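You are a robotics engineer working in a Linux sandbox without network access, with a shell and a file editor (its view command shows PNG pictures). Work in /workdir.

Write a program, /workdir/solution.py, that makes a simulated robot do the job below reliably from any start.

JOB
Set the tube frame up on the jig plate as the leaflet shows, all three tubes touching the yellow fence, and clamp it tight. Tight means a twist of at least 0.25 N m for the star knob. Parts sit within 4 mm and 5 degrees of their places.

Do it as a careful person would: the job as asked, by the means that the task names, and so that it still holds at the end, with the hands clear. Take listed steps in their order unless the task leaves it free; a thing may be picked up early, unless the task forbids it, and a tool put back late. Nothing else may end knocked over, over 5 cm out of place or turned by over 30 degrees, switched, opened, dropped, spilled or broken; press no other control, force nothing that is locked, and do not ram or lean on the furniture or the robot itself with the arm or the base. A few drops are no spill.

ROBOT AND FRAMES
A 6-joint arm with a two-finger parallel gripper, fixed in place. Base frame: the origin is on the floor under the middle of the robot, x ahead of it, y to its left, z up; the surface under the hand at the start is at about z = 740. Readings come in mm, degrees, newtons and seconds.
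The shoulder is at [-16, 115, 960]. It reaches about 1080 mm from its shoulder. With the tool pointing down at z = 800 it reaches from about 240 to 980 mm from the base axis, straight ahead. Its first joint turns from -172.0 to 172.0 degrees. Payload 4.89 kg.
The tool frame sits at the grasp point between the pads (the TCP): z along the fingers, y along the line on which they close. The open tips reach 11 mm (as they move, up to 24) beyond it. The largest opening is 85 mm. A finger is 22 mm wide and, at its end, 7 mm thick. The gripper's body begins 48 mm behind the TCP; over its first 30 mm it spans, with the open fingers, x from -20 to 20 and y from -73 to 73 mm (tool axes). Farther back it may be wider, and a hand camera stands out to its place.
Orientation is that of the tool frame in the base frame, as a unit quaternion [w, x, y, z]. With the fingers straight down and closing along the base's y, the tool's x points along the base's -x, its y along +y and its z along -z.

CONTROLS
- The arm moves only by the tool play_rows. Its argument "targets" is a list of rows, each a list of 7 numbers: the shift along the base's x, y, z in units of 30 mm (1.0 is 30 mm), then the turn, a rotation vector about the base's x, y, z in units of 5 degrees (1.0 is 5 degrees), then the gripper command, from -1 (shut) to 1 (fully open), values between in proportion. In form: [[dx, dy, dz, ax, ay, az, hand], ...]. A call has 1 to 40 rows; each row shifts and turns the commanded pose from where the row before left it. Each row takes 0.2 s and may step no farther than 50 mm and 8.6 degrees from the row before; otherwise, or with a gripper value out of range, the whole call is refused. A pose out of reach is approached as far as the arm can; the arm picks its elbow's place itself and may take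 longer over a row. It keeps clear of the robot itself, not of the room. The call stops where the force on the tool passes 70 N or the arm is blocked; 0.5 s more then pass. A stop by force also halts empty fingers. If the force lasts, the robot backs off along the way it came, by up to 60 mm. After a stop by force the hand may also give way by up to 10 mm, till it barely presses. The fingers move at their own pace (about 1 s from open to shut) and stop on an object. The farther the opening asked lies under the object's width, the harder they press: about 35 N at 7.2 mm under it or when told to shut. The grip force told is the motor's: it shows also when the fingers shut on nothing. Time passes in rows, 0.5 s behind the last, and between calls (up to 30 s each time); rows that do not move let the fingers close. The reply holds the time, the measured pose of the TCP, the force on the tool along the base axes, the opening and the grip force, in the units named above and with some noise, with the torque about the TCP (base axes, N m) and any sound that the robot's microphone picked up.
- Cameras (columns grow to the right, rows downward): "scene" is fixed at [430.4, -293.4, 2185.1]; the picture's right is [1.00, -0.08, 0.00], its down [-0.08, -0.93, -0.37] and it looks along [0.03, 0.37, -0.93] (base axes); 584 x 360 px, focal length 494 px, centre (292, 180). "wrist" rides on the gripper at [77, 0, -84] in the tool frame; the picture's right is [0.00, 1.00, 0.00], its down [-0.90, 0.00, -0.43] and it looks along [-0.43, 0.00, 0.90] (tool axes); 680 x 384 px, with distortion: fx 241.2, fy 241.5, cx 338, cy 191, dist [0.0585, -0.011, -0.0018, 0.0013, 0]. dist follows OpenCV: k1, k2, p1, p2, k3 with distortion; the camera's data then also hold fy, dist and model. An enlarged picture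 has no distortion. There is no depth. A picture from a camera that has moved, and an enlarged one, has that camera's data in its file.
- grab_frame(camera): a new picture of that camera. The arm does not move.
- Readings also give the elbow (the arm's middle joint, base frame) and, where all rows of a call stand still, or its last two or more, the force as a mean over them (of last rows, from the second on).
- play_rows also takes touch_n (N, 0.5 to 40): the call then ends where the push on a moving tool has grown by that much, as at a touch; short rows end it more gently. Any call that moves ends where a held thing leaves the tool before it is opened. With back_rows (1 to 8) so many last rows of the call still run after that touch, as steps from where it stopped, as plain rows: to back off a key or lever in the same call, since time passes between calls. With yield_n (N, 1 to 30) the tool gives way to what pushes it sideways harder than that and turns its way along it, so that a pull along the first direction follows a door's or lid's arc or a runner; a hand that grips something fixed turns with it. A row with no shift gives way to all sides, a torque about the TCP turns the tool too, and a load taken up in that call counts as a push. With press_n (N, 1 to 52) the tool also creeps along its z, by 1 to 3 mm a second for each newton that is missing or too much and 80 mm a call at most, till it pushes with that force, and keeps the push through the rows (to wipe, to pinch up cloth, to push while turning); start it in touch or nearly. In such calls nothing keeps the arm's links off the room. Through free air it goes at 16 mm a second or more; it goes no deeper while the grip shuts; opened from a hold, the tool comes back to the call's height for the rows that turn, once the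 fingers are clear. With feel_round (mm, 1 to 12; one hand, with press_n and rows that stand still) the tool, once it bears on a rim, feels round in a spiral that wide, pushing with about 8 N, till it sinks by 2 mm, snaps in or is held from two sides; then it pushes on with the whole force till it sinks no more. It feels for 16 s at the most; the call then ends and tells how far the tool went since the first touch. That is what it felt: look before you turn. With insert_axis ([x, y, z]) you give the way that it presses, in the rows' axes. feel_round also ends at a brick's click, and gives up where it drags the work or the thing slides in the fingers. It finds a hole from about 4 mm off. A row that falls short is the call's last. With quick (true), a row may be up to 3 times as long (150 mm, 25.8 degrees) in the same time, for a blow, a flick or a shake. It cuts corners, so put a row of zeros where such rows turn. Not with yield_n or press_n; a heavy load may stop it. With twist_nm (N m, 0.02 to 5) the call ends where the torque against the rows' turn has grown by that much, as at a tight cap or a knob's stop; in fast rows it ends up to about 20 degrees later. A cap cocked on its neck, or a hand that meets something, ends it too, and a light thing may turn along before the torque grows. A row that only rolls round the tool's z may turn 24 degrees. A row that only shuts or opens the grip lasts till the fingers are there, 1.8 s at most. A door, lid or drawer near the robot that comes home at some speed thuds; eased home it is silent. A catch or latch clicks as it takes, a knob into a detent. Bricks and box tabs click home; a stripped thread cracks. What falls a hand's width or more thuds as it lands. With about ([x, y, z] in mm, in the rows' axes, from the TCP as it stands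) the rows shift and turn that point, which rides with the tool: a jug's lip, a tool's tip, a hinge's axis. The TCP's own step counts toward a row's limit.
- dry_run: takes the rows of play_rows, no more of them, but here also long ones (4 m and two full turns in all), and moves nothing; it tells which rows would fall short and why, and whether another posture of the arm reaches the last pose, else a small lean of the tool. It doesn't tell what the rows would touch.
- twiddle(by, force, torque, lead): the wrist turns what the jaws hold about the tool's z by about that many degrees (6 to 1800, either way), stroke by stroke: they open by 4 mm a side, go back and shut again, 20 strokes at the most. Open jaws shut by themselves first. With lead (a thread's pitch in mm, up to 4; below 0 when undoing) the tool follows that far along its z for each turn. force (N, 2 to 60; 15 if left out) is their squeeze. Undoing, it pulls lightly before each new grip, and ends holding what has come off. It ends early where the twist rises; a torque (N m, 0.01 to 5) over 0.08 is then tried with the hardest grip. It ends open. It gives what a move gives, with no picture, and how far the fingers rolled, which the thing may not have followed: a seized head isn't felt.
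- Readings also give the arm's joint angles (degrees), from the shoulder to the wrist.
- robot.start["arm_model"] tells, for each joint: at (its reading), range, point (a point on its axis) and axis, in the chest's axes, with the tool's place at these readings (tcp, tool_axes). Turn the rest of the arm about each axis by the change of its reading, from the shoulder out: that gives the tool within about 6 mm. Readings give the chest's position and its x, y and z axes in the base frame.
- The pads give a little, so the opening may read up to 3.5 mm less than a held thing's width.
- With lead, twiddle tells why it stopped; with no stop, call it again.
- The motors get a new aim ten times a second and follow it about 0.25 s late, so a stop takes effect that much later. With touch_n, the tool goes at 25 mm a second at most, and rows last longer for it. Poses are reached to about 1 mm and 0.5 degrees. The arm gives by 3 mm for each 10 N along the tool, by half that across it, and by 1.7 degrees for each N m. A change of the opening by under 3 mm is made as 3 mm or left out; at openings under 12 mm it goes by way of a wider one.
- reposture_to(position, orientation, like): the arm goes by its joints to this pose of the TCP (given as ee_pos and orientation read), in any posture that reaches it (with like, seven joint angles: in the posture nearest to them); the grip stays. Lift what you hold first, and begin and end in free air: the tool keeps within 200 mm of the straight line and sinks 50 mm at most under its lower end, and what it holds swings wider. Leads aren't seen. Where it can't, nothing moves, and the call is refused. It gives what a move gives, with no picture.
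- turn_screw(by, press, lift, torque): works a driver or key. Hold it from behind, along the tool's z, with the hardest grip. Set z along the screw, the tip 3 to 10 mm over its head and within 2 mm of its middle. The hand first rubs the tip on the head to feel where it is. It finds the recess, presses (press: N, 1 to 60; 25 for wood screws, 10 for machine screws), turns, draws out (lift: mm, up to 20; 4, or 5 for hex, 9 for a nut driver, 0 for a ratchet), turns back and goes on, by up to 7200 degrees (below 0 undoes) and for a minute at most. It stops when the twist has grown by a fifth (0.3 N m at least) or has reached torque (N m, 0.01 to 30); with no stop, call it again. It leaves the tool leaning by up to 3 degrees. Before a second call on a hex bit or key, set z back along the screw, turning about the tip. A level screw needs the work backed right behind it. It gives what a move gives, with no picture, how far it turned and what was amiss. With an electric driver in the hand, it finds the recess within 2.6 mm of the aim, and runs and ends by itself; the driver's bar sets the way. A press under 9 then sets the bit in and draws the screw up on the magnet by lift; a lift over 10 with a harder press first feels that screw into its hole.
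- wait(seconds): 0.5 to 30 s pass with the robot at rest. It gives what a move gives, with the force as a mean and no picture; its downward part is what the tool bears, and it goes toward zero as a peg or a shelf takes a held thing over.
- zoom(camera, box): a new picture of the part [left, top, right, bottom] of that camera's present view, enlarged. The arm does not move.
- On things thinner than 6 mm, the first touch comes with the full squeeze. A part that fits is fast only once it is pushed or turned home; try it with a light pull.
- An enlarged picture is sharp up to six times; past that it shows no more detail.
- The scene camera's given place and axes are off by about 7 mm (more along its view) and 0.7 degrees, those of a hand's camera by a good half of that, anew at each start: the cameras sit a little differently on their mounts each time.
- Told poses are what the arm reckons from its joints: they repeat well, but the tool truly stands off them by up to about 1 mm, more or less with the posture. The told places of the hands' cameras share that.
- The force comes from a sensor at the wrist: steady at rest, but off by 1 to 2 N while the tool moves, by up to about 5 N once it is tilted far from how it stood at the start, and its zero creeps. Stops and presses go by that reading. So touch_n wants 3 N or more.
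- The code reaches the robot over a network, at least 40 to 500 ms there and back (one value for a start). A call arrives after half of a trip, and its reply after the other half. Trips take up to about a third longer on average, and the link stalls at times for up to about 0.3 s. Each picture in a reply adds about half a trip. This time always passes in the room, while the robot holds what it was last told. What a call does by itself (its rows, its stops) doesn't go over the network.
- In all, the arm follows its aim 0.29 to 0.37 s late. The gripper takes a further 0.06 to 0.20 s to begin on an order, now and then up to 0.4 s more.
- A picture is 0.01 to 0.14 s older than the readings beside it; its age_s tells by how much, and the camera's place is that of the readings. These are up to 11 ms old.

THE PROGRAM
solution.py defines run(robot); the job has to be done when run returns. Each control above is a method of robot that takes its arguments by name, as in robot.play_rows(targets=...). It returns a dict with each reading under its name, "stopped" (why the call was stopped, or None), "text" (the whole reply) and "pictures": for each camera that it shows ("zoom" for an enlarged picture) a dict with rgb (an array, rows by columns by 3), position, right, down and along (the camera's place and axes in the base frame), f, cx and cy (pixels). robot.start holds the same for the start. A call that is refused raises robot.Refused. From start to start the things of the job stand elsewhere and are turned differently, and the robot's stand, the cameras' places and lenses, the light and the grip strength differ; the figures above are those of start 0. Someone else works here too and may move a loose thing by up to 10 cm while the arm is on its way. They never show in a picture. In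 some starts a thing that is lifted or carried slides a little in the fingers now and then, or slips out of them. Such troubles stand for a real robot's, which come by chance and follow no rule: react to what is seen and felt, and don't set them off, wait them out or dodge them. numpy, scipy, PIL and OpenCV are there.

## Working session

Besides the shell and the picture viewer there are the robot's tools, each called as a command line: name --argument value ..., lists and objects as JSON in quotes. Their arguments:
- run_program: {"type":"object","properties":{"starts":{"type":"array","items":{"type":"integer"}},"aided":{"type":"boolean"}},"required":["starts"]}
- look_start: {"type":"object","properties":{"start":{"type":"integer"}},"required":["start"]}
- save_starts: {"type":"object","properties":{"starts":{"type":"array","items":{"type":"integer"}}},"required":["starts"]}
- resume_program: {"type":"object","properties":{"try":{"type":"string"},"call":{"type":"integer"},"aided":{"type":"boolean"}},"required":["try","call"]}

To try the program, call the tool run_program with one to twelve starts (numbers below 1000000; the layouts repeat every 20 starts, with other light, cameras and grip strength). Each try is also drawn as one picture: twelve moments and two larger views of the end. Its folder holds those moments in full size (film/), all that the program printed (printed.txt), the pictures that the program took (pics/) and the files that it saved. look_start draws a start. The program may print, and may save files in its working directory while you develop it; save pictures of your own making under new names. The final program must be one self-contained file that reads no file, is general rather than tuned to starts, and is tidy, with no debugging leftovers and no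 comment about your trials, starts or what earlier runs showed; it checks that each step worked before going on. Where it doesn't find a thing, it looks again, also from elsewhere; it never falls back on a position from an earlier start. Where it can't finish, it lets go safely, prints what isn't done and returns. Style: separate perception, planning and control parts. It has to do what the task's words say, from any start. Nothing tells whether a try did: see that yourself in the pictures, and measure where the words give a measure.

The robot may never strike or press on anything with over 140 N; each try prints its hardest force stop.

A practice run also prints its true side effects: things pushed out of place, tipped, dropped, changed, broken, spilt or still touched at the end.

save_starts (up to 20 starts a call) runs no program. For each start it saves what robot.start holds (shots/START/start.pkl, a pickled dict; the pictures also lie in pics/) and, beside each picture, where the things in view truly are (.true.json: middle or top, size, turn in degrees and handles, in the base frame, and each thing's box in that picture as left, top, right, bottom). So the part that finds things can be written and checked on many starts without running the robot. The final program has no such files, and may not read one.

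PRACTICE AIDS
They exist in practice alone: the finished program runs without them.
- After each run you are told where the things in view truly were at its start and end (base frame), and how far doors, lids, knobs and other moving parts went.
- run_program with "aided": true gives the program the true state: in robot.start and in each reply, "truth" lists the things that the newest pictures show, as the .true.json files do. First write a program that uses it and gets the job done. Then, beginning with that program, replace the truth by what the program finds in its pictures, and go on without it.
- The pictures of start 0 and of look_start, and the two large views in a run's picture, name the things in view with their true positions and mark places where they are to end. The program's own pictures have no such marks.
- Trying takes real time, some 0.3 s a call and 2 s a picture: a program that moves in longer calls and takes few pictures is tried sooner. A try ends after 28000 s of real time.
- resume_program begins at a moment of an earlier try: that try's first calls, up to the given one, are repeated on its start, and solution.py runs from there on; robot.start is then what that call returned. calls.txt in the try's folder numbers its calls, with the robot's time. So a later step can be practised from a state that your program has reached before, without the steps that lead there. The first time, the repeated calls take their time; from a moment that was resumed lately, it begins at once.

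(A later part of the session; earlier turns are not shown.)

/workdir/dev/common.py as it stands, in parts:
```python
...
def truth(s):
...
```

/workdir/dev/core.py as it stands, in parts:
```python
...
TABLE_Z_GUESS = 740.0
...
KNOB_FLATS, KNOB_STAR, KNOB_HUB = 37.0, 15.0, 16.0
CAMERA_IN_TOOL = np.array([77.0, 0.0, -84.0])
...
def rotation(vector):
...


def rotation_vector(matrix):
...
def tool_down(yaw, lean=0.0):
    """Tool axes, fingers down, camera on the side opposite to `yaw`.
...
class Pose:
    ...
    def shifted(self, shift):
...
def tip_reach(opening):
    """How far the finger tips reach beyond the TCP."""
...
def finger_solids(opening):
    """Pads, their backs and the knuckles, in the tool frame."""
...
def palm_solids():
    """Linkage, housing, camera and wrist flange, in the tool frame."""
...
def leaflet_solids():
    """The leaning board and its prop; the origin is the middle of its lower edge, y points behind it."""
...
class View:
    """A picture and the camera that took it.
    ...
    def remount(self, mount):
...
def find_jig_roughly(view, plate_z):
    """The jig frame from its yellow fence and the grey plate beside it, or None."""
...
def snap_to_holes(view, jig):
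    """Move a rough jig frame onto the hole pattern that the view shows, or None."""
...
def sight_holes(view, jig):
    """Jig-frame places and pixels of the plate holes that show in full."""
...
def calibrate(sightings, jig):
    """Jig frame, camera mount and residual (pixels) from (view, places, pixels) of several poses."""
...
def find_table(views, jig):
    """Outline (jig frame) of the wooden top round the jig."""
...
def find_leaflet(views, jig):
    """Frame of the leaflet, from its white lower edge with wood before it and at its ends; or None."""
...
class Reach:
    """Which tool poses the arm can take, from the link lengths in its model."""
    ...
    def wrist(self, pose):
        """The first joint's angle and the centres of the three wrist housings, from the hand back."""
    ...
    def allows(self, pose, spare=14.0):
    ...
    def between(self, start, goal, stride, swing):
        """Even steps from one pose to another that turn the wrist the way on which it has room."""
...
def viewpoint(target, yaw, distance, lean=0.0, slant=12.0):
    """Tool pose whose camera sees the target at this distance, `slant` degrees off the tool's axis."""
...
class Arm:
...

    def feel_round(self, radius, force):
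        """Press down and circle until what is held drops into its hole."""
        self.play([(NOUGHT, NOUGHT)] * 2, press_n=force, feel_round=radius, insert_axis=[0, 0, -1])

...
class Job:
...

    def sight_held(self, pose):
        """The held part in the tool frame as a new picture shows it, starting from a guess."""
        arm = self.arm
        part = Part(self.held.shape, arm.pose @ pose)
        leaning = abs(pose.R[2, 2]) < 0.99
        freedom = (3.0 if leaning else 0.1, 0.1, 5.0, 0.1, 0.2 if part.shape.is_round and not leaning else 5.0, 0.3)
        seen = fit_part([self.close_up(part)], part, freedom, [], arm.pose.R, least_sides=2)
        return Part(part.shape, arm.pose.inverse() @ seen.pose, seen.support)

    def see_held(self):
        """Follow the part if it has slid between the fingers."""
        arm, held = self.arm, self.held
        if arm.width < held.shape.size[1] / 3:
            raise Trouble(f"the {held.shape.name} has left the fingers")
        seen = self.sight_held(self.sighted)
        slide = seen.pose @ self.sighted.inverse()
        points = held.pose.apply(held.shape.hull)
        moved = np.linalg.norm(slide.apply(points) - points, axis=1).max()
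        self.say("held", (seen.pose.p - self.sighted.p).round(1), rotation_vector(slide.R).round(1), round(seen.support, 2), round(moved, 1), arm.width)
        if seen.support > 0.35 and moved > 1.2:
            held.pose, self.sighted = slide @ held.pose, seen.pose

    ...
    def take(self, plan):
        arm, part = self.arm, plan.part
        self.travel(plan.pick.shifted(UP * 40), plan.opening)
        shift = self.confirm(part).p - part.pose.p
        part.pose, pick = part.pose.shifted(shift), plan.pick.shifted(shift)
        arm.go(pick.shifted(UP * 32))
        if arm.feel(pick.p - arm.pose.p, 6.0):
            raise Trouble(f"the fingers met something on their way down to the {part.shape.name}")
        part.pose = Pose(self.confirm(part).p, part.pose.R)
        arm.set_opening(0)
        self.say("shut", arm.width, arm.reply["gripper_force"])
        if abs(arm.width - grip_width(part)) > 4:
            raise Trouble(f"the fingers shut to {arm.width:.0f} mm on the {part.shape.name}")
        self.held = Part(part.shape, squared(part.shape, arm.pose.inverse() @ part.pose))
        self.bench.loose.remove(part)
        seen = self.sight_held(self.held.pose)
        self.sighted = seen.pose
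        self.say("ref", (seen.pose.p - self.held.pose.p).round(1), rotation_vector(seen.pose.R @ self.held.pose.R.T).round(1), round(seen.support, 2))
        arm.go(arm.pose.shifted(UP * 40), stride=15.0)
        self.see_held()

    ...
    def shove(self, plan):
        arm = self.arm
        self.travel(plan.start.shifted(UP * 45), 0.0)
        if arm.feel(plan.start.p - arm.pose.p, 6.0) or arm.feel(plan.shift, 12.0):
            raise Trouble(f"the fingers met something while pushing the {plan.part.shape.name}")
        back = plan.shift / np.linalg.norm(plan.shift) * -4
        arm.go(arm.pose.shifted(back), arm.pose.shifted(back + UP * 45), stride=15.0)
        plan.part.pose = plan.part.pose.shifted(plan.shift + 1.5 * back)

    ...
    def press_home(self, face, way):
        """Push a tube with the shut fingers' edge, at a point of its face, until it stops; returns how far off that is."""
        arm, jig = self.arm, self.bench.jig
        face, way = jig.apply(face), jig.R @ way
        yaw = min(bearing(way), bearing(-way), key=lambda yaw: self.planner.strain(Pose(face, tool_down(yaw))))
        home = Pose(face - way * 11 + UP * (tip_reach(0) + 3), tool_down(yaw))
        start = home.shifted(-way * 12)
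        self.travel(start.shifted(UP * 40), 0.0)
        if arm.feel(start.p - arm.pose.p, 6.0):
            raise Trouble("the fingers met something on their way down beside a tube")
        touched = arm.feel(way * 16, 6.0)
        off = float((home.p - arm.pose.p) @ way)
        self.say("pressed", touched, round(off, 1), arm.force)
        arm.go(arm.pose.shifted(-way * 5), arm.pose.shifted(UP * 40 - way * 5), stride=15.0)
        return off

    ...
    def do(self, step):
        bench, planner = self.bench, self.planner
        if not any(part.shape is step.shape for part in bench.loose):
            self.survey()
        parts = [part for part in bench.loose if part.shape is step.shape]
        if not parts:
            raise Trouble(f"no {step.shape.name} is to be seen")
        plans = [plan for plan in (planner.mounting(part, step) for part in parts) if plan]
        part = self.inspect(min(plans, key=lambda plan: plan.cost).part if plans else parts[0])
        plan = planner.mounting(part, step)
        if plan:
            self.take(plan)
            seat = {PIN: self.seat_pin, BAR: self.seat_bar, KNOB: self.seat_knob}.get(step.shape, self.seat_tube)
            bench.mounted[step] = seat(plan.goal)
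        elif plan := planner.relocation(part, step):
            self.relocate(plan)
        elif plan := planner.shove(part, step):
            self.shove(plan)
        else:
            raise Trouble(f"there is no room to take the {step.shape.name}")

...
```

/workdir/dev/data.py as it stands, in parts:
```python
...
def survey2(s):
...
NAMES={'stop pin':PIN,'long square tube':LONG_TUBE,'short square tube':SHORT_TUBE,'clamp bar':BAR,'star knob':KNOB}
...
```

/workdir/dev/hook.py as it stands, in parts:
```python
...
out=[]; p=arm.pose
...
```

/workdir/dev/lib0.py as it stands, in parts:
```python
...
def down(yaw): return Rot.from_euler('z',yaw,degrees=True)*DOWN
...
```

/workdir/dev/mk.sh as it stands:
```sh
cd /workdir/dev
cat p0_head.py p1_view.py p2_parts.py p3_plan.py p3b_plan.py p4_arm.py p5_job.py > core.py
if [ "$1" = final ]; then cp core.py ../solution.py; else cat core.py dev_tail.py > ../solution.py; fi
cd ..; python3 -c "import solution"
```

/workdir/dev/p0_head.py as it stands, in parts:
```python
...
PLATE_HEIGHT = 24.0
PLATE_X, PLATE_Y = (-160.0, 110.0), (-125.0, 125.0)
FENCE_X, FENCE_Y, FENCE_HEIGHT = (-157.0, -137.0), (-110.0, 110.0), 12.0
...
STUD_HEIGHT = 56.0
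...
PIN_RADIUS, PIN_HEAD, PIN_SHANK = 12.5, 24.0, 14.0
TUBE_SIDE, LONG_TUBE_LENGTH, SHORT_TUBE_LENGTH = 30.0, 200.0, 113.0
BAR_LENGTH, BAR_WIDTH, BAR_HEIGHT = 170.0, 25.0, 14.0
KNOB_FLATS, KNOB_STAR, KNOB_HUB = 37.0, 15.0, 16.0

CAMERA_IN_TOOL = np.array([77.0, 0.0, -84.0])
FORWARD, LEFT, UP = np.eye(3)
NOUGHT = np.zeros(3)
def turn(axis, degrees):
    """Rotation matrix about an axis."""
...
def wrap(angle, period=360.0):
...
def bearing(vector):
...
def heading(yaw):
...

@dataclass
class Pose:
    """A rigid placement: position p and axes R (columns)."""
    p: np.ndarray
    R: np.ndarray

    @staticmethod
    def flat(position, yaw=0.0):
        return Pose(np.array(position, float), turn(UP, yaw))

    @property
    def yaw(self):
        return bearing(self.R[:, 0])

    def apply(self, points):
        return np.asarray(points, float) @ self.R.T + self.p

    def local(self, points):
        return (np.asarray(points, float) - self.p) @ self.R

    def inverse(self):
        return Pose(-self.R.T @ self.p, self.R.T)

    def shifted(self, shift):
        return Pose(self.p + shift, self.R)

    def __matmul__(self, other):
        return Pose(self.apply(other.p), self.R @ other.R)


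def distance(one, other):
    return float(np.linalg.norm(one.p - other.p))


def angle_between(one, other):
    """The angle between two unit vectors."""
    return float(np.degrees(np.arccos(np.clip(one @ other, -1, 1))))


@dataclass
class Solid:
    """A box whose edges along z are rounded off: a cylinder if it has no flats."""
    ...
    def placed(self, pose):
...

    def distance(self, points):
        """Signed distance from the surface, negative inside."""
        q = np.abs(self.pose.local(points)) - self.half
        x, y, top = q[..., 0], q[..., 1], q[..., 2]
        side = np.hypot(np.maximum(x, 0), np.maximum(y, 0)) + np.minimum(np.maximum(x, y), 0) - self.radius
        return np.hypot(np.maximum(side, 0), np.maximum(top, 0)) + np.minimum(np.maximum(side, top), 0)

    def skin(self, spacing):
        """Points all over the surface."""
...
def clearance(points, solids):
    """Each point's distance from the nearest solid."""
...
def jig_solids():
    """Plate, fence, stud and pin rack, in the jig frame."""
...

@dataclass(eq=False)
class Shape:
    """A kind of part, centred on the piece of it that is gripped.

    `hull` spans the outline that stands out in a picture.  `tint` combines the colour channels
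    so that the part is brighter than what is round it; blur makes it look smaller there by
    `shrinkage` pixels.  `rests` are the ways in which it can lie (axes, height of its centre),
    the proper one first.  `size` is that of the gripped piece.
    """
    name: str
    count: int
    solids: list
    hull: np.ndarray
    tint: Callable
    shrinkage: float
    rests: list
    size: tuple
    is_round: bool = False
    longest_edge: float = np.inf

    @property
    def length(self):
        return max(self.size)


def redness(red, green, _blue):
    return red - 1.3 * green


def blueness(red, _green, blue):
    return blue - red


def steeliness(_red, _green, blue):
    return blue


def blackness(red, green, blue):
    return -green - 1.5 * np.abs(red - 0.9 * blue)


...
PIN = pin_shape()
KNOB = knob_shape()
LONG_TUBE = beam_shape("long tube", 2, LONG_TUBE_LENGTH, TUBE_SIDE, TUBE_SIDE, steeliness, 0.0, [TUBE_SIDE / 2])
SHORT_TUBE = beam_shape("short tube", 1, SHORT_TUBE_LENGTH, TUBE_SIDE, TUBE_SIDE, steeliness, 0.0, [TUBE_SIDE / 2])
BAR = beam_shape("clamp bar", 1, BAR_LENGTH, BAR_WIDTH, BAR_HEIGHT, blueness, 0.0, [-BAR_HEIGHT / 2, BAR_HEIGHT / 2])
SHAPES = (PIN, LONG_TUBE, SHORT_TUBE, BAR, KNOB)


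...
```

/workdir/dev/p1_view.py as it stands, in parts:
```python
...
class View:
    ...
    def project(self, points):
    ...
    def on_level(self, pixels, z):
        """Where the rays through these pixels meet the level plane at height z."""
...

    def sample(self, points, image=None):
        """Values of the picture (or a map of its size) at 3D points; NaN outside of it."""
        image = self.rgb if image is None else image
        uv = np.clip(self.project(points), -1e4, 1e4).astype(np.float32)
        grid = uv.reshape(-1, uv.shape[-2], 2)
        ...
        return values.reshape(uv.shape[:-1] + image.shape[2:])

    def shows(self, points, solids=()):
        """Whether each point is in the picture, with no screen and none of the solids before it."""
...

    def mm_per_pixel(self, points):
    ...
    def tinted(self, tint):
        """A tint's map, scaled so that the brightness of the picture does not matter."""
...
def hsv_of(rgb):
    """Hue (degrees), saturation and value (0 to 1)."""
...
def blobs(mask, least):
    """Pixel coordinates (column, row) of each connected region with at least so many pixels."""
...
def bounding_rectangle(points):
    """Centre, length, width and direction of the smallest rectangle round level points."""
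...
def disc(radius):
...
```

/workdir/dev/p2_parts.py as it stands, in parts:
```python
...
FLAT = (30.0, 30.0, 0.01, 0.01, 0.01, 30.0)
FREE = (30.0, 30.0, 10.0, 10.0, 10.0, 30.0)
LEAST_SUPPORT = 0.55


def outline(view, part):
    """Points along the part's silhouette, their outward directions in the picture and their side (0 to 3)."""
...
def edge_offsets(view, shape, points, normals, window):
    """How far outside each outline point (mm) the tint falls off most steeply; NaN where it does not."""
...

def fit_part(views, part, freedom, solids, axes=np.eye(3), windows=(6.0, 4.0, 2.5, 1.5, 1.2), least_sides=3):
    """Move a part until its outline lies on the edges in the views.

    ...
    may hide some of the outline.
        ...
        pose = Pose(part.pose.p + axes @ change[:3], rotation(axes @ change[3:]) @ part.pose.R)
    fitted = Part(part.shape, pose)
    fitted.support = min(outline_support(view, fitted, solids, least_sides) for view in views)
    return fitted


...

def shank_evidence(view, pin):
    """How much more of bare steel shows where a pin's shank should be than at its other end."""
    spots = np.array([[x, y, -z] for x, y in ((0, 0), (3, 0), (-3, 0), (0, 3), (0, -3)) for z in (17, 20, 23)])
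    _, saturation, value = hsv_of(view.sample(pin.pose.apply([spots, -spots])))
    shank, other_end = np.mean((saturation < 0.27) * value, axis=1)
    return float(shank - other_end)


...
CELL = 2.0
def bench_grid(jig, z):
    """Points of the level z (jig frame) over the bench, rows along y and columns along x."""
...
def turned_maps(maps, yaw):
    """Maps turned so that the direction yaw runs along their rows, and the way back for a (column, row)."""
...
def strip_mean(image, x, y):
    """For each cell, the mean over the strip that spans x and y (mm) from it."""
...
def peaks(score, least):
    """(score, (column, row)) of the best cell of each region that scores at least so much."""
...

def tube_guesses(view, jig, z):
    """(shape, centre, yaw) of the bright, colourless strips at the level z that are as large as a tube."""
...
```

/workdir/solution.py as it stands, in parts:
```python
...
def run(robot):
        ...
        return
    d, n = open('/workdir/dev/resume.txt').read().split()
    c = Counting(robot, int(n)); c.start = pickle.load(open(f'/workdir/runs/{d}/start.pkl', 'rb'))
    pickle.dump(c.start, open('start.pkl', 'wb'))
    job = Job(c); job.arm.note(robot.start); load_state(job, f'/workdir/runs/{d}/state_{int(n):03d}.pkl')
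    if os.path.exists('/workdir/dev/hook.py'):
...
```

```bash
cd /workdir/dev && rm -f hook.py && mkdir -p old1 && cp p*.py dev_tail.py old1/ && python3 - <<'EOF'
import re
s=open('p0_head.py').read()
i=s.index('@dataclass(eq=False)\nclass Part:')
s=s[:i]+'''@dataclass(eq=False)
class Part:
    """A part where it was seen; `support` (0 to 1) is the share of its outline that the pictures bear out."""
    shape: Shape
    pose: Pose
    support: float = 0.0

    @property
    def tilt(self):
        return angle_between(self.pose.R[:, 2], UP)

    def solids(self):
        return [solid.placed(self.pose) for solid in self.shape.solids]

    def blinds(self):
        """The pieces of the part that may hide some of its own outline."""
        return self.solids()[1:] if self.shape is PIN else []

    def points(self):
        return self.pose.apply(part_points(self.shape))

    def righted(self):
        """The same part; of a beam's like faces, the one that lies uppermost is taken for its top."""
        _, width, height = self.shape.size
        rolls = (0,) if self.shape.is_round else range(0, 360, 90 if width == height else 180)
        axes = max((self.pose.R @ turn(FORWARD, roll) for roll in rolls), key=lambda axes: axes[2, 2])
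        return Part(self.shape, Pose(self.pose.p, axes), self.support)


@lru_cache(maxsize=None)
def part_points(shape):
    return np.concatenate([solid.skin(7.0) for solid in shape.solids])


@dataclass(eq=False)
class Step:
    """One part of the leaflet and its place in the jig frame.

    On its way down the part may first meet something `rim` over that place.  A tube is set down
    off its place by `landing` and then pushed home; each of `pushes` is a point of its side and a
    direction.  Within `play` of its place the part counts as put on.
    """
    shape: Shape
    place: Pose
    rim: float
    landing: tuple = (0.0, 0.0, 0.0)
    pushes: tuple = ()
    play: tuple = (3.0, 3.0, 3.0)


def pin_step(x, y):
    return Step(PIN, Pose.flat([x, y, PIN_HEAD / 2]), PIN_SHANK)


def long_tube_step(side):
    y = side * (100 - PIN_RADIUS - TUBE_SIDE / 2)
    pushes = (((FENCE_X[1] + LONG_TUBE_LENGTH, y, 0), -FORWARD), ((-42, y - side * TUBE_SIDE / 2, 0), side * LEFT))
    return Step(LONG_TUBE, Pose.flat([FENCE_X[1] + LONG_TUBE_LENGTH / 2, y, TUBE_SIDE / 2]), PIN_HEAD,
                (3.0, -2.5 * side, 0.0), pushes, (7.0, 6.0, 4.0))


SHORT_TUBE_STEP = Step(SHORT_TUBE, Pose.flat([FENCE_X[1] + TUBE_SIDE / 2, 0, TUBE_SIDE / 2], 90), TUBE_SIDE,
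                       (3.5, 0.0, 0.0), (((FENCE_X[1] + TUBE_SIDE, 0, 0), -FORWARD),), (7.0, 4.0, 4.0))
BAR_STEP = Step(BAR, Pose.flat([0, 0, TUBE_SIDE + BAR_HEIGHT / 2], 90), STUD_HEIGHT - TUBE_SIDE)
KNOB_STEP = Step(KNOB, Pose.flat([0, 0, TUBE_SIDE + BAR_HEIGHT + KNOB_HUB + KNOB_STAR / 2]),
                 STUD_HEIGHT - TUBE_SIDE - BAR_HEIGHT, play=(2.5, 2.5, 12.0))
STEPS = ([pin_step(x, y) for y in (100, -100) for x in (-75, 25)]
         + [long_tube_step(1), long_tube_step(-1), SHORT_TUBE_STEP, BAR_STEP, KNOB_STEP])


'''
s=s.replace('''SHAPES = (PIN, LONG_TUBE, SHORT_TUBE, BAR, KNOB)
''','''TUBES = (LONG_TUBE, SHORT_TUBE)
SHAPES = (PIN, *TUBES, BAR, KNOB)
''')
s=s.replace('''    def distance(self, points):
        """Signed''','''    def grown(self, margins):
        return Solid(self.pose, self.half + margins, self.radius)

    def distance(self, points):
        """Signed''')
s=s.replace("KNOB_FLATS, KNOB_STAR, KNOB_HUB = 37.0, 15.0, 16.0\n","KNOB_FLATS, KNOB_STAR, KNOB_HUB = 37.0, 15.0, 16.0\nTHREAD_PITCH = 1.5\n")
open('p0_head.py','w').write(s)

s=open('p1_view.py').read()
old=s[s.index('    def sample(self, points, image=None):'):s.index('    def shows(')]
new='''    def read(self, pixels, image):
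        """Values of a map of the picture's size at these pixels; NaN outside of it."""
        grid = np.clip(pixels, -1e4, 1e4).astype(np.float32).reshape(-1, pixels.shape[-2], 2)
        values = cv2.remap(image, grid[..., 0], grid[..., 1], cv2.INTER_LINEAR, borderValue=(np.nan,) * 4)
        return values.reshape(pixels.shape[:-1] + image.shape[2:])

    def sample(self, points, image=None):
        """Values of the picture, or of a map of its size, at 3D points."""
        return self.read(self.project(points), self.rgb if image is None else image)

'''
s=s.replace(old,new)
open('p1_view.py','w').write(s)

s=open('p2_parts.py').read()
# fitting
old=s[s.index('    fitted = Part(part.shape, pose)\n    fitted.support'):s.index('def shank_evidence')]
new='''    return Part(part.shape, pose)


def outline_hits(view, part, solids):
    """For the points of the outline that the view shows: how well each lies on an edge (0 to 1), and its side."""
    points, normals, sides = outline(view, part)
    shown = view.shows(points, solids + part.blinds())
    offsets = np.nan_to_num(edge_offsets(view, part.shape, points, normals, 2.0), nan=9.0)
    hits = np.exp(-0.5 * (offsets / np.maximum(0.6, 0.9 * view.mm_per_pixel(points))) ** 2)
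    return hits[shown], sides[shown]


def strict_support(views, part, solids, least_sides):
    """How well the whole outline, and its worst side, lie on edges in the views that show so many sides."""
    supports = []
    for view in views:
        hits, sides = outline_hits(view, part, solids)
        by_side = [hits[sides == side].mean() for side in range(4) if np.sum(sides == side) >= 3]
        if len(by_side) >= least_sides:
            supports.append((hits.mean() + min(by_side)) / 2)
    return float(np.mean(sorted(supports)[-3:])) if supports else 0.0


def plain_support(views, part, solids):
    """The share of the outline, as far as it is shown, that lies on edges; little of it shown counts against it."""
    hits = np.concatenate([outline_hits(view, part, solids)[0] for view in views])
    return float(hits.sum() / max(len(hits), 24 * len(views)))


def contrast(view, part):
    """How much brighter the tint is just inside the outline than outside: a quick, forgiving score."""
    points, normals, _ = outline(view, part)
    uv, step = view.project(points), normals * (2.5 / view.mm_per_pixel(points))[:, None]
    inside, outside = view.read(np.array([uv - step, uv + step]), view.tinted(part.shape.tint))
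    return float(np.clip(np.nan_to_num(inside - outside), -0.1, 0.3).mean())


'''
s=s.replace(old,new)
s=s.replace("windows=(6.0, 4.0, 2.5, 1.5, 1.2), least_sides=3):","windows=(6.0, 4.0, 2.5, 1.5, 1.2)):")
s=s.replace('''FREE = (30.0, 30.0, 10.0, 10.0, 10.0, 30.0)
LEAST_SUPPORT = 0.55
''','''LEVEL = (30.0, 30.0, 10.0, 0.01, 0.01, 30.0)
FREE = (30.0, 30.0, 10.0, 10.0, 10.0, 30.0)
NEAR = (3.0, 2.0, 1.5)
''')
s=s.replace('''def shank_evidence(view, pin):
    """How much more of bare steel shows where a pin's shank should be than at its other end."""
    spots = np.array([[x, y, -z] for x, y in ((0, 0), (3, 0), (-3, 0), (0, 3), (0, -3)) for z in (17, 20, 23)])
    _, saturation, value = hsv_of(view.sample(pin.pose.apply([spots, -spots])))
    shank, other_end = np.mean((saturation < 0.27) * value, axis=1)
    return float(shank - other_end)
''','''def shank_evidence(views, part):
    """For a pin, how much more of bare steel shows where its shank should be than at its other end."""
    if part.shape is not PIN:
        return 0.0
    spots = np.array([[x, y, -z] for x, y in ((0, 0), (3, 0), (-3, 0), (0, 3), (0, -3)) for z in (17, 20, 23)])
    _, saturation, value = hsv_of(np.hstack([view.sample(part.pose.apply([spots, -spots])) for view in views]))
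    shank, other_end = np.mean((saturation < 0.27) * value, axis=1)
    return float(shank - other_end)
''')
i=s.index('def tube_guesses')
s=s[:i]+'''@dataclass
class Spot:
    """Something in a view that may be a part: the pixels of its two ends, and the levels on which it may lie flat."""
    view: View
    shape: Shape
    ends: np.ndarray
    levels: list

    def at(self, z):
        """Its ends, were they at the height z."""
        return self.view.on_level(self.ends, z)

    def flat_poses(self):
        """The ways in which it may rest on its levels."""
        poses = []
        for level, (axes, height) in product(self.levels, self.shape.rests):
            top = TUBE_SIDE / 2 if self.shape in TUBES else 0.0
            one, other = self.at(level + height + top)
            if not self.shape.is_round:
                yaws = [bearing(other - one)]
            elif abs(axes[2, 2]) < 0.5:
                yaws = np.arange(0, 360, 45)
            else:
                yaws = (0, 20, 40) if self.shape is KNOB else (0,)
            poses += [Pose((one + other) / 2 - UP * top, turn(UP, yaw) @ axes) for yaw in yaws]
        return poses

    def tumbled_poses(self, heights):
        """Poses at these heights, tilted in any way, in which the part would cover the spot."""
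        shape, poses = self.shape, []
        if shape.is_round:
            centres = [self.at(z).mean(axis=0) for z in heights]
            for tilt, spin in product(np.arange(0, 181, 22.5), (0, 30) if shape is KNOB else (0,)):
                for yaw in np.linspace(0, 360, max(1, round(16 * np.sin(np.radians(tilt)))), endpoint=False):
                    axes = turn(UP, yaw) @ turn(LEFT, tilt) @ turn(UP, spin)
                    poses += [Pose(centre + axes[:, 2] * (4.0 if shape is KNOB else 0.0), axes) for centre in centres]
            return poses
        for one, other in product(*np.swapaxes([self.at(z) for z in heights], 0, 1)):
            spare = np.linalg.norm(other - one) - shape.length
            if abs(spare) < 20:
                along = (other - one) / (shape.length + spare)
                frame = turn(UP, bearing(along)) @ turn(LEFT, angle_between(along, UP) - 90)
                for roll, shift in product(range(-60, 91, 30) if shape is BAR else (-40, -20, 0, 20, 40),
                                           {0.0} if abs(spare) < 6 else {-spare / 2, spare / 2}):
                    axes = frame @ turn(FORWARD, roll)
                    poses.append(Pose((one + other) / 2 + along * shift - axes @ shape.hull.mean(axis=0), axes))
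        return poses


def tube_strips(view, jig, z, shapes, both_ends):
    """(shape, ends) of the bright, colourless strips at the level z that are as large as a tube."""
    grid = bench_grid(jig, z - jig.p[2])
    colours = view.sample(grid)
    rows, columns = np.nonzero(np.isfinite(colours[..., 0]))
    if not len(rows) or not shapes:
        return []
    window = np.s_[rows.min():rows.max() + 1, columns.min():columns.max() + 1]
    colours, grid = colours[window], grid[window]
    _, saturation, _ = hsv_of(colours)
    blue = np.nan_to_num(colours[..., 2]) / max(float(np.nanmedian(colours[..., 2])), 30.0)
    plain = ((saturation < 0.27) & (blue > 0.8)).astype(np.float32)
    side, found = TUBE_SIDE / 2, []
    for yaw in np.arange(0, 180, 3.0):
        (bright, grey), back = turned_maps([blue, plain], yaw)
        for shape in shapes:
            half = shape.length / 2
            sides = [strip_mean(bright, (-half, half), sorted((s * (side - 7), s * (side - 1))))
                     - strip_mean(bright, (-half, half), sorted((s * (side + 1), s * (side + 7)))) for s in (-1, 1)]
            ends = [strip_mean(bright, sorted((s * (half - 7), s * (half - 1))), (-10, 10))
                    - strip_mean(bright, sorted((s * (half + 1), s * (half + 7))), (-10, 10)) for s in (-1, 1)]
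            score = np.minimum(np.minimum(*sides), np.minimum(*ends) if both_ends else np.mean(ends, axis=0))
            for value, cell in peaks(score * (strip_mean(grey, (4 - half, half - 4), (-9, 9)) > 0.93), 0.12):
                centre = grid[0, 0] + jig.R[:, :2] @ back(cell) * CELL
                found.append((value, shape, centre + np.outer((-half, half), heading(jig.yaw + yaw))))
    strips = []
    for _, shape, ends in sorted(found, key=lambda entry: -entry[0]):
        if all(shape is not other or np.linalg.norm(np.mean(ends - known, axis=0)) > 20 for other, known in strips):
            strips.append((shape, ends))
    return strips


def colour_patches(view, shape, z):
    """Ends, at the level z, of the regions that have the colour and size of a pin, the bar or the knob."""
    pixel = view.mm_per_pixel(view.on_level(np.array(view.rgb.shape[1::-1]) / 2, z))
    hue, saturation, value = hsv_of(cv2.GaussianBlur(view.rgb, (0, 0), 1.0))
    if shape is PIN:
        mask = (np.abs(wrap(hue - 3)) < 13) & (saturation > 0.45) & (value > 0.15)
    elif shape is BAR:
        mask = (np.abs(hue - 222) < 22) & (saturation > 0.42) & (value > 0.15)
    else:
        fine, coarse = (cv2.morphologyEx(value, cv2.MORPH_CLOSE, disc(min(radius / pixel, 60))) for radius in (10, 32))
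        mask = (fine < 0.8 * coarse) & (saturation < 0.3) & (value < 0.5)
    mask = cv2.morphologyEx(mask.astype(np.uint8), cv2.MORPH_OPEN, disc(max(1, (6 if shape is KNOB else 2) / pixel)))
    patches = []
    for pixels in blobs(mask, (900 if shape is BAR else 200) / pixel ** 2):
        centre, length, _, yaw = bounding_rectangle(view.on_level(pixels, z))
        if 0.5 < length / shape.length < 2.4:
            patches.append(np.append(centre, z) + np.outer((-length / 2, length / 2), heading(yaw)))
    return patches


def overlap(one, other):
    """Whether two sightings claim the same place."""
    crossing = not one.shape.is_round and abs(one.pose.R[:, 0] @ other.pose.R[:, 0]) < 0.9
    alike = one.shape.tint is other.shape.tint and not crossing
    return any(solid.distance(np.append(b.pose.p[:2], (a if alike else b).pose.p[2])) < 4
               for a, b in ((one, other), (other, one)) for solid in a.solids())


def distinct(parts):
    """The best sighting of each place."""
    kept = []
    for part in sorted(parts, key=lambda part: -part.support):
        if not any(overlap(part, other) for other in kept):
            kept.append(part)
    return kept


# ======================================================================================
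# Perception: what is known of the bench
# ======================================================================================

SURE = 0.72
SURE_TUMBLED = 0.55


class Bench:
    """The fixed things, the parts that are mounted, and the loose parts where they were last seen."""

    def __init__(self, jig):
        self.jig = jig
        self.table_z = jig.p[2] - PLATE_HEIGHT
        self.table = None
        self.fixtures = [solid.placed(jig) for solid in jig_solids()]
        self.leaflet = []
        self.loose = []
        self.mounted = {}

    def parts(self, but=None):
        return [part for part in self.loose + list(self.mounted.values()) if part is not but]

    def missing(self):
        """The kinds of part of which not all are accounted for."""
        return [shape for shape in SHAPES if sum(part.shape is shape for part in self.parts()) < shape.count]

    def open_steps(self):
        return [step for step in STEPS if step not in self.mounted]

    def solids(self, but=None):
        """Everything that stands on the table."""
        return self.fixtures + self.leaflet + [solid for part in self.parts(but) for solid in part.solids()]

    def blocks(self):
        """Plate, fence, rack and leaflet."""
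        plate, fence, _, _, rack, _ = self.fixtures
        return [plate, fence, rack] + self.leaflet[:1]

    def hiding(self, shape, parts):
        """The solids that may hide the outline of such a part; where two tubes meet, no edge shows either."""
        return self.blocks() + [solid.grown((4, 4, 12)) if shape in TUBES and part.shape in TUBES else solid
                                for part in parts for solid in part.solids()]

    def from_edge(self, point):
        """How far inside of the table's edge a point is."""
        return cv2.pointPolygonTest(self.table, tuple(map(float, self.jig.local(point)[:2])), True)

    def off_plate(self, points):
        """How far outside of the plate each point is, seen from above."""
        x, y, _ = self.jig.local(points).T
        return np.max([PLATE_X[0] - x, x - PLATE_X[1], np.abs(y) - PLATE_Y[1]], axis=0)

    def strays(self):
        """The loose parts that lie on or over the plate, the uppermost first."""
        found = [part for part in self.loose if self.off_plate(part.points()).min() < -4]
        return sorted(found, key=lambda part: -part.pose.p[2])

    def levels_at(self, point):
        """The heights on which a part near this point may lie flat."""
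        outside = self.off_plate(point)
        return [z for z, possible in ((self.table_z, outside > -30), (self.jig.p[2], outside < 20)) if possible]

    # ---- loose parts

    def spots(self, view, shapes, tumbled=False):
        """The things in a view that may be parts of these kinds."""
        found, tubes = [], [shape for shape in TUBES if shape in shapes]
        for level in self.jig.p[2] + np.array((-18, 0, 18, 36) if tumbled else (-PLATE_HEIGHT, 0)):
            found += [(shape, ends, [level])
                      for shape, ends in tube_strips(view, self.jig, level + TUBE_SIDE, tubes, both_ends=not tumbled)
                      if tumbled or level in self.levels_at(ends.mean(axis=0))]
        for shape in (PIN, BAR, KNOB):
            if shape in shapes:
                found += [(shape, ends, self.levels_at(ends.mean(axis=0)))
                          for ends in colour_patches(view, shape, self.table_z + 15)]
        return [Spot(view, shape, view.project(ends), levels) for shape, ends, levels in found
                if self.from_edge(ends.mean(axis=0)) > -60 and view.shows(ends.mean(axis=0)[None], self.leaflet)[0]]

    @staticmethod
    def explained(spot, parts):
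        """Whether one of these parts is what the spot shows."""
        def covers(part):
            ends = spot.at(part.pose.p[2] + part.shape.hull[:, 2].mean())
            points = ends.mean(axis=0) if part.shape.is_round else ends * 0.75 + ends[::-1] * 0.25
            return np.max(part.solids()[0].distance(points)) < 5
        return any(part.shape.tint is spot.shape.tint and covers(part) for part in parts)

    def witnesses(self, spot, views):
        """The nearest views that show the spot."""
        middle = spot.at(max(spot.levels) + 15).mean(axis=0)
        showing = [view for view in views if view is spot.view or view.shows(middle[None], self.blocks())[0]]
        return sorted(showing, key=lambda view: view.mm_per_pixel(middle))[:4]

    def identify(self, spot, views):
        """Of the ways in which the spot's part may lie flat, the one that the views bear out best."""
        shape, hiding = spot.shape, self.hiding(spot.shape, self.mounted.values())
        fits = [fit_part([spot.view], Part(shape, pose), FLAT, hiding) for pose in spot.flat_poses()]
        for part in fits:
            part.support = strict_support([spot.view], part, hiding, least_sides=3)
        best = max(fits, key=lambda part: part.support)
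        if best.support < 0.35:
            return best
        views = self.witnesses(spot, views)
        fits = [fit_part(views, part, FLAT, hiding, windows=NEAR) for part in fits if part.support > 0.6 * best.support]
        for part in fits:
            part.support = strict_support(views, part, hiding, least_sides=3 if shape.is_round else 4)
        bias = 0.04 if len(views) > 1 else 0.15
        return max(fits, key=lambda part: part.support + bias * part.pose.R[2, 2] + 0.2 * shank_evidence(views, part))

    def identify_tumbled(self, spot, views):
        """The pose, of all that a fallen part may have, that the views bear out best."""
        views, hiding = self.witnesses(spot, views), self.blocks() + [s for part in self.parts() for s in part.solids()]
        starts = [Part(spot.shape, pose) for pose in spot.tumbled_poses(self.table_z + np.arange(8, 112, 7))]
        starts = [part for part in starts if clearance(part.pose.p, hiding) > 0]
        starts.sort(key=lambda part: -sum(contrast(view, part) for view in views))
        fits = [fit_part(views, part, FREE, hiding) for part in starts[:14]]
        fits += [Part(PIN, part.pose @ Pose(NOUGHT, turn(LEFT, 180))) for part in fits if part.shape is PIN]
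        for part in fits:
            body = part.pose.apply(part.shape.solids[0].skin(12.0))
            sunk = min(clearance(body, self.blocks()).min(), body[:, 2].min() - self.table_z) < -4
            part.support = 0.0 if sunk or len(views) < 2 else plain_support(views, part, hiding)
        return max(fits, key=lambda part: part.support + 0.2 * shank_evidence(views, part), default=None)

    def is_gone(self, part, view):
        """Whether the view shows the part's place, and the part is not there."""
        hiding = self.hiding(part.shape, self.parts(but=part))
        return (view.shows(outline(view, part)[0], hiding).mean() > 0.9
                and strict_support([view], fit_part([view], part, FLAT, hiding, windows=NEAR), hiding, 3) < 0.25)

    def add(self, part):
        """Take a sighting of a part in place of the older ones."""
        if any(self.holds(step, part) for step in self.mounted):
            return
        self.loose = [other for other in self.loose if not overlap(part, other)] + [part]
        for step, other in list(self.mounted.items()):
            if other.shape is part.shape and overlap(part, other):
                self.unmount(step)
        for step in self.open_steps()[:1]:
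            if self.holds(step, part):
                self.loose.remove(part)
                self.mounted[step] = part

    def update(self, views, witnesses=()):
        """Bring the parts that lie flat up to date; returns the doubtful sightings, the likeliest first."""
        shapes, fits = {step.shape for step in self.open_steps()}, []
        for view in views:
            for spot in self.spots(view, shapes):
                if not self.explained(spot, [part for part in fits if part.support > 0.8] + list(self.mounted.values())):
                    fits.append(self.identify(spot, [*views, *witnesses]))
        fits = distinct(fits)
        self.loose = [part for part in self.loose if not any(self.is_gone(part, view) for view in views)]
        for part in fits:
            if part.support > SURE:
                self.add(part)
        return [part for part in fits if not any(overlap(part, known) for known in self.parts())]

    def find_tumbled(self, views):
        """Look in the views for the missing parts, however they may lie."""
        for view in views:
            spots = [spot for spot in self.spots(view, self.missing(), tumbled=True)
                     if not self.explained(spot, self.parts())]
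            for part in distinct(filter(None, (self.identify_tumbled(spot, views) for spot in spots[:8]))):
                if part.support > SURE_TUMBLED and part.shape in self.missing():
                    self.add(part.righted())

    def refine(self, part, views):
        """Let a part that was taken to lie flat be tilted or raised, if the views say so."""
        hiding = self.hiding(part.shape, self.parts(but=part))
        free = fit_part(views, part, FREE, hiding, windows=NEAR)
        differs = distance(free.pose, part.pose) > 2.5 or angle_between(free.pose.R[:, 2], part.pose.R[:, 2]) > 5
        if differs and plain_support(views, free, hiding) > plain_support(views, part, hiding):
            part.pose = free.pose

    def resight(self, part, view):
        """A part that should lie where it was last seen, as this view shows it."""
        hiding = self.hiding(part.shape, self.parts(but=part))
        seen = fit_part([view], part, FLAT, hiding, windows=(4.0, 2.5, 1.5))
        seen.support = plain_support([view], seen, hiding)
        return seen

    # ---- mounted parts

    def miss(self, step, part):
        """How far a part is off a step's place: the shift in the jig frame, and the angle."""
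        local = self.jig.inverse() @ part.pose
        skew = 0.0 if part.shape.is_round else abs(wrap(local.yaw - step.place.yaw, 180))
        return local.p - step.place.p, max(skew, part.tilt / 2 if part.shape.is_round else part.tilt)

    def holds(self, step, part):
        """Whether this is the step's part, and near enough to its place."""
        shift, angle = self.miss(step, part)
        return part.shape is step.shape and bool(np.all(np.abs(shift) < step.play)) and angle < 4

    def unmount(self, step):
        """Forget where a step's part is; those that went on after it have to come off again."""
        del self.mounted[step]
        for later in STEPS[STEPS.index(step):]:
            if later in self.mounted and later.shape is not step.shape:
                self.loose.append(self.mounted.pop(later))

    def review(self, views):
        """Check in views of the jig that the mounted parts are at their places."""
        for step in reversed(STEPS):
            if step in self.mounted:
                known = self.mounted[step]
                hiding = self.hiding(step.shape, self.parts(but=known))
                starts = [known.pose, self.jig @ step.place]
                if step.shape is KNOB:
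                    starts = [pose @ Pose.flat(NOUGHT, yaw) for pose in starts for yaw in (0, 20, 40)]
                fits = [fit_part(views, Part(step.shape, pose), LEVEL, hiding) for pose in starts]
                for part in fits:
                    part.support = plain_support(views, part, hiding)
                self.mounted[step] = max(fits, key=lambda part: part.support)
                if self.mounted[step].support < 0.45 or not self.holds(step, self.mounted[step]):
                    self.unmount(step)


'''
open('p2_parts.py','w').write(s)
EOF
cat t8.py; cat t11.py; cat t12.py
```

```text
from data import *
import time,sys
for s in map(int,sys.argv[1:]):
    jig,vs=survey2(s)
    b=Bench(jig); t=time.time(); b.table=find_table(vs,jig); L=find_leaflet(vs,jig); t1=time.time()-t
    if L is not None: b.leaflet=[x.placed(L) for x in leaflet_solids()]
    t=time.time(); ps=b.detect(vs[7:]); t2=time.time()-t
    out=[]
    T=[t for t in truth(s%20) if t['name'] in NAMES]
    tl=([t for t in truth(s%20) if t['name']=='leaflet']+[dict(centre=[0,0,0],yaw=0,size=[0,0,0])])[0]
    lf=Pose.flat(tl['centre'],tl['yaw']); e0=lf.apply([0,-tl['size'][1]/2,0])
    for p in ps:
        c=[t for t in T if NAMES[t['name']] is p.shape]; e=99
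        if c: t=min(c,key=lambda t:np.linalg.norm(t['centre'][:2]-p.pose.p[:2])); e=np.linalg.norm(t['centre'][:2]-p.pose.p[:2])
        out.append(f"{p.shape.name[:2] if p.shape is not PIN else 'p'}{e:.0f}/{p.support*100:.0f}"+('' if p.pose.R[2,2]>.9 else f'(R{p.pose.R[2,2]:.0f})')+(f'FALSE{jig.local(p.pose.p).round()}' if e>15 else ''))
        if e<15: T.remove(t)
    print(s,None if L is None else (L.local(e0)[:2].round().tolist(),round(wrap(L.yaw-tl['yaw']))),f'{t2:.0f}s',' '.join(out),*[('MISS',t['name'][:6],jig.local(t['centre'])[:2].round().tolist()) for t in T],flush=True)
from data import *
import sys
ims=[]
for s in map(int,sys.argv[2:]):
    jig,vs=survey2(s); b=Bench(jig); b.table=find_table(vs,jig); L=find_leaflet(vs,jig); b.leaflet=[x.placed(L) for x in leaflet_solids()]
    b.loose=b.detect(vs[7:])
    pickle.dump(b,open(f'bench{s%20}.pkl','wb'))
    o=np.nanmedian([ortho(v,jig,-24,(-660,620),(-300,420),4) for v in vs[7:]],axis=0); o=np.nan_to_num(o).astype(np.uint8).copy()
    px=lambda p:(int((p[0]+660)/4),int((420-p[1])/4))
    cv2.line(o,px(jig.local(L.apply([-210,0,0]))),px(jig.local(L.apply([210,0,0]))),(255,0,255),1)
    cv2.polylines(o,[np.array([px(p[0]) for p in b.table])],True,(0,255,0))
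    cv2.putText(o,f'{s%20}: {len(b.loose)}',(3,14),0,.5,(255,255,0)); ims.append(o)
pickle.dump(ims,open(sys.argv[1],'wb'))
from data import *
import sys,time
for s in map(int,sys.argv[1:]):
    b=pickle.load(open(f'bench{s}.pkl','rb')); b.mounted={}
    for p in b.loose: p.shape=[x for x in SHAPES if x.name==p.shape.name][0]
    st=pickle.load(open(f'/workdir/shots/{s}/start.pkl','rb')); P=Planner(b,Reach(st)); out=[]; t0=time.time()
    for step in STEPS:
        c=[p for p in b.loose if p.shape is step.shape]
        pl=[(P.mounting(p,step),p) for p in c]; ok=[x for x in pl if x[0]]
        if ok:
            t,p=min(ok,key=lambda x:x[0].cost); H=t.pick.inverse()@p.pose
            lean=np.degrees(np.arcsin(t.pick.R[2,0]))
            out.append(f"{p.shape.name[:2]}{t.cost:.1f}"+(f"L{lean:.0f}" if abs(lean)>1 else '')+(f"x{H.p[0]:.0f}" if abs(H.p[0])>3 else '')+(f"o{t.opening-grip_width(p):.0f}" if t.opening-grip_width(p)<16 else ''))
        else:
            p=c[0]; r=P.relocation(p,step); sv=None if r else P.shove(p,step)
            out.append(p.shape.name[:2]+(':RELOC' if r else f':SHOVE{np.linalg.norm(sv.shift):.0f}' if sv else ':NONE'))
        if len(P.vantages(p.pose.p,200 if p.shape.is_round else 280))<2: out[-1]+='!V'
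        b.loose.remove(p); b.mounted[step]=Part(p.shape,b.jig@step.place)
    print(s,f'{time.time()-t0:.0f}s',*out,flush=True)
```

```bash
cd /workdir/dev && cat > p3b_plan.py <<'EOF'
# ======================================================================================
# Planning: grips
# ======================================================================================

LARGEST_OFFSET = {LONG_TUBE: 75, SHORT_TUBE: 45, BAR: 60}
MOUNTING_OFFSET = {LONG_TUBE: 46, SHORT_TUBE: 23, BAR: 16}


@dataclass
class Grip:
    """The part's pose in the tool frame, and its width between the pads."""
    held: Pose
    width: float
    cost: float


def level_frame(axis):
    """Axes with x along this one and y level."""
    return turn(UP, bearing(axis)) @ turn(LEFT, angle_between(axis, UP) - 90)


def grip_frames(part):
    """(frame, width, half height, offsets, leans) of the ways to set the pads against a part.

    The pads close along the frame's y; its z points away from what the part lies on.
    """
    shape, pose = part.shape, part.pose
    length, width, height = shape.size
    leans = (0, -12, 12, -24, 24, -36, 45, -45)
    if not shape.is_round:
        on_side = part.tilt > 45 and abs(pose.R[2, 1]) > abs(pose.R[2, 2])
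        axes = pose.R @ turn(FORWARD, -90 * np.sign(pose.R[2, 1]) * on_side)
        offsets = [LARGEST_OFFSET[shape] * FORWARD * share for share in np.linspace(-1, 1, 13)]
        sizes = (height, width / 2) if on_side else (width, height / 2)
        return [(Pose(pose.p, axes @ turn(UP, yaw)), *sizes, offsets, leans) for yaw in (0, 180)]
    if abs(pose.R[2, 2]) > 0.7:
        axes = pose.R @ turn(LEFT, 180 * (pose.R[2, 2] < 0))
        return [(Pose(pose.p, axes @ turn(UP, yaw)), width, height / 2, [NOUGHT], leans)
                for yaw in range(0, 360, 60 if shape is KNOB else 15)]
    axes, stem = level_frame(pose.R[:, 2]), 2 * shape.solids[1].half[2]
    across = [(Pose(pose.p, axes @ turn(UP, yaw)), length, width / 2, [NOUGHT, 2 * heading(yaw), 4 * heading(yaw)],
               (0, 45, -45, 52, -52, 38, -38, 25, -25)) for yaw in (0, 180)]
    endwise = [(Pose(pose.apply(-UP * stem / 2), axes @ turn(UP, yaw)), height + stem, width / 2,
                [NOUGHT, 4 * FORWARD, -4 * FORWARD], (0,)) for yaw in (90, -90)]
    return across + endwise


def grips(part):
    """The ways to take a part between the pads, cheapest first."""
    found = []
    for frame, width, half, offsets, leans in grip_frames(part):
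        depths = np.arange(half - 2.5, 5 if part.shape.is_round and 45 < part.tilt < 135 else 7.9 - half, -3.0)
        for lean, depth, offset in product(leans, depths, offsets):
            axes = tool_down(0, lean)
            bite = (depth - 11 * abs(axes[2, 0])) / -axes[2, 2]
            tool = frame @ Pose(offset + axes[:, 2] * (bite - tip_reach(width)), axes)
            if tool.R[2, 2] < -0.55:
                cost = (0.12 * (depths[0] - depth) + 0.04 * (abs(lean) + angle_between(tool.R[:, 2], -UP))
                        + 0.04 * abs(offset[0]) + 0.3 * (offset[0] > 0) + 4 * abs(tool.R[2, 1]))
                found.append(Grip(tool.inverse() @ part.pose, width, cost))
    return sorted(found, key=lambda grip: grip.cost)


def way_out(tool):
    """The direction, as near to straight up as may be, in which the pads slide off what is between them."""
    way = UP - tool.R[:, 1] * tool.R[2, 1]
    return way / np.linalg.norm(way)


def equivalents(shape, pose):
    """The poses that differ from this one only by the part's own symmetry."""
    return [Pose(pose.p, pose.R @ turn(UP, angle)) for angle in range(0, 360, 15 if shape.is_round else 180)]


# ======================================================================================
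# Planning: places and ways
# ======================================================================================

PALM_POINTS = np.concatenate([solid.skin(14.0) for solid in palm_solids()])
WRIST_RADIUS = 70.0
LEAST_GAP = 1.4
RELEASE = 8.0
CARRY_HEIGHT, TRAVEL_HEIGHT = 46.0, 90.0
TIPPING_BAR = (turn(FORWARD, 50), 14.5)


@lru_cache(maxsize=None)
def finger_points(opening, spacing=4.0):
    return np.concatenate([solid.skin(spacing) for solid in finger_solids(opening)])


@dataclass
class Transfer:
    """Take a part with this grip, the fingers `opening` apart before they shut, and bring it to `goal`."""
    part: Part
    grip: Grip
    opening: float
    goal: Pose
    cost: float

    @property
    def pick(self):
        return self.part.pose @ self.grip.held.inverse()


@dataclass
class Shove:
    """Push a part along: the shut fingers go down at `start` and move by `shift`."""
    part: Part
    start: Pose
    shift: np.ndarray


class Planner:
    """Chooses tool poses that the arm can take and at which the hand touches nothing."""

    def __init__(self, bench, reach):
        self.bench, self.reach = bench, reach
        self.failed_picks = []

    def room(self, tool, opening, but=None, load=None, spacing=4.0):
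        """The least gap between the hand, with its load, and the things on the table."""
        near = [solid for solid in self.bench.solids(but) if solid.distance(tool.p) < 240]
        points = tool.apply(finger_points(round(opening), spacing))
        if load:
            points = np.concatenate([points, tool.apply(load.points())])
        palm = tool.apply(PALM_POINTS)
        if min(points[:, 2].min(), palm[:, 2].min() - 8) < self.bench.table_z + LEAST_GAP:
            return -1.0
        return min(clearance(points, near).min(), clearance(palm, near).min() - 8,
                   clearance(self.reach.wrist(tool)[1], self.bench.leaflet).min() - WRIST_RADIUS)

    def strain(self, tool):
        """A cost for turning the wrist far from the middle of its range."""
        return abs(self.reach.yaw(tool) - self.reach.wrist(tool)[0]) / 180

    def reaches(self, tool):
        return self.reach.allows(tool) and self.reach.allows(tool.shifted(UP * 40), spare=6.0)

    def failures(self, tool):
        """How often a pick much like this one has failed."""
        return sum(distance(tool, other) < 20 and abs(tool.R[:, 1] @ other.R[:, 1]) > 0.9 for other in self.failed_picks)

    def best_opening(self, part, tool, width):
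        """(the gap on either side of the fingers, their opening) for going down round a part."""
        if self.room(tool, width, but=part) < LEAST_GAP:
            return -1.0, width
        return max((min(self.room(tool, width + extra, but=part), extra / 2), width + extra) for extra in (16, 11, 7))

    def best_goal(self, grip, goals, but=None):
        """(cost, goal) for setting down a part that is held with this grip, or None."""
        tools = [(goal @ grip.held.inverse(), goal) for goal in goals]
        options = [(self.strain(tool) + 3 * (1 + tool.R[2, 2]) + 4 * abs(tool.R[2, 1]), tool, goal) for tool, goal in tools
                   if tool.R[2, 2] < -0.6 and (abs(tool.R[2, 1]) < 0.2 or abs(goal.R[2, 1]) > 0.5) and abs(tool.R[2, 1]) < 0.7]
        best = None
        for cost, tool, goal in sorted(options, key=lambda option: option[0]):
            if best and cost >= best[0]:
                break
            if self.reaches(tool):
                gap = self.room(tool, grip.width + RELEASE, but=but)
                cost += 0.4 * max(0.0, 3 - gap)
                if gap > LEAST_GAP and not (best and best[0] < cost):
                    best = cost, goal
        return best

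    def transfer(self, part, choices, goals):
        """The best of these grips for bringing a part to one of the goals, or None."""
        best = None
        for grip in choices:
            if best and grip.cost >= best.cost:
                break
            tool = part.pose @ grip.held.inverse()
            cost = grip.cost + self.strain(tool) + 3 * self.failures(tool)
            if (best and cost >= best.cost) or not self.reaches(tool):
                continue
            gap, opening = self.best_opening(part, tool, grip.width)
            goal = gap > LEAST_GAP and self.best_goal(grip, goals, but=part)
            if goal:
                cost += goal[0] + 0.5 * max(0.0, 6 - gap)
                if not best or cost < best.cost:
                    best = Transfer(part, grip, opening, goal[1], cost)
        return best

    def mounting(self, part, step):
        """The best way to bring a part that lies the right way up straight to its place, or None."""
        def steady(grip):
            lean = angle_between(grip.held.R[:, 2], -UP)
            offset = 0.0 if part.shape.is_round else abs((grip.held.p - UP * tip_reach(grip.width)) @ grip.held.R[:, 0])
            return lean < (1 if part.shape is KNOB else 25) and offset <= MOUNTING_OFFSET.get(part.shape, 0.0)

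        if part.tilt > 5:
            return None
        goals = equivalents(part.shape, self.bench.jig @ step.place.shifted(step.landing))
        return self.transfer(part, filter(steady, grips(part)), goals)

    def allows_from(self, part, pose, plan):
        """Whether the plan would find a way if the part lay at this pose."""
        actual, part.pose = part.pose, pose
        possible = plan(part) is not None
        part.pose = actual
        return possible

    def free_places(self, part, rest):
        """Poses on open table, near to the part, in which it rests in the given way."""
        bench, (axes, height) = self.bench, rest
        others = bench.solids(but=part)
        spots = bench.jig.apply([[x, y, height - PLATE_HEIGHT] for x in range(-460, 441, 30) for y in range(-160, 141, 30)])
        spots = [spot for spot in spots[clearance(spots, others) > 55] if bench.from_edge(spot) > 85
                 and self.reach.allows(Pose(spot + UP * 100, tool_down(bearing(spot))), spare=40.0)]
        places = []
        for spot in sorted(spots, key=lambda spot: np.linalg.norm(spot - part.pose.p)):
            for yaw in range(0, 360, 45):
                moved = Part(part.shape, Pose(spot, turn(UP, bench.jig.yaw + yaw) @ axes))
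                if clearance(moved.points(), others).min() > 28 and min(map(bench.from_edge, moved.points()[::20])) > 50:
                    places.append(moved.pose)
            if len(places) >= 24:
                break
        return places

    def better_places(self, part):
        """For each way of resting that is no worse than the part's own, best first: poses on open table."""
        rests = part.shape.rests
        now = int(np.argmin([abs(axes[2, 2] - part.pose.R[2, 2]) for axes, _ in rests]))
        rests = rests[:now + 1]
        if part.shape is BAR and now:
            rests.insert(1, TIPPING_BAR)
        for rest in rests:
            yield [goal for pose in self.free_places(part, rest) for goal in equivalents(part.shape, pose)]

    def relocation(self, part):
        """A way to set the part down on open table, turned as far the right way up as can be; or None."""
        choices = grips(part)
        return next(filter(None, (self.transfer(part, choices, goals) for goals in self.better_places(part))), None)

    def shove(self, part):
        """A way to push a tube or the bar lengthwise to where it can be taken; or None."""
        if part.shape.is_round:
            return None
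        others, bottom = self.bench.solids(but=part), part.points()[:, 2].min()
        for length, sign in product(range(30, 260, 20), (1, -1)):
            way = sign * heading(part.pose.yaw)
            end = part.pose.p - sign * part.pose.R[:, 0] * part.shape.length / 2
            tips = np.append((end - way * (11 + 6))[:2], bottom + end[2] - part.pose.p[2] + 3 + 100 * abs(part.pose.R[2, 0]))
            lane = np.concatenate([part.points() + way * gone + UP * 4 for gone in np.linspace(0, length, 8)])
            if clearance(lane, others).min() < -1.0 or min(map(self.bench.from_edge, lane[::40])) < 10:
                continue
            for yaw in sorted((bearing(way), bearing(-way)), key=lambda yaw: self.strain(Pose(tips, tool_down(yaw)))):
                start = Pose(tips + UP * tip_reach(0), tool_down(yaw))
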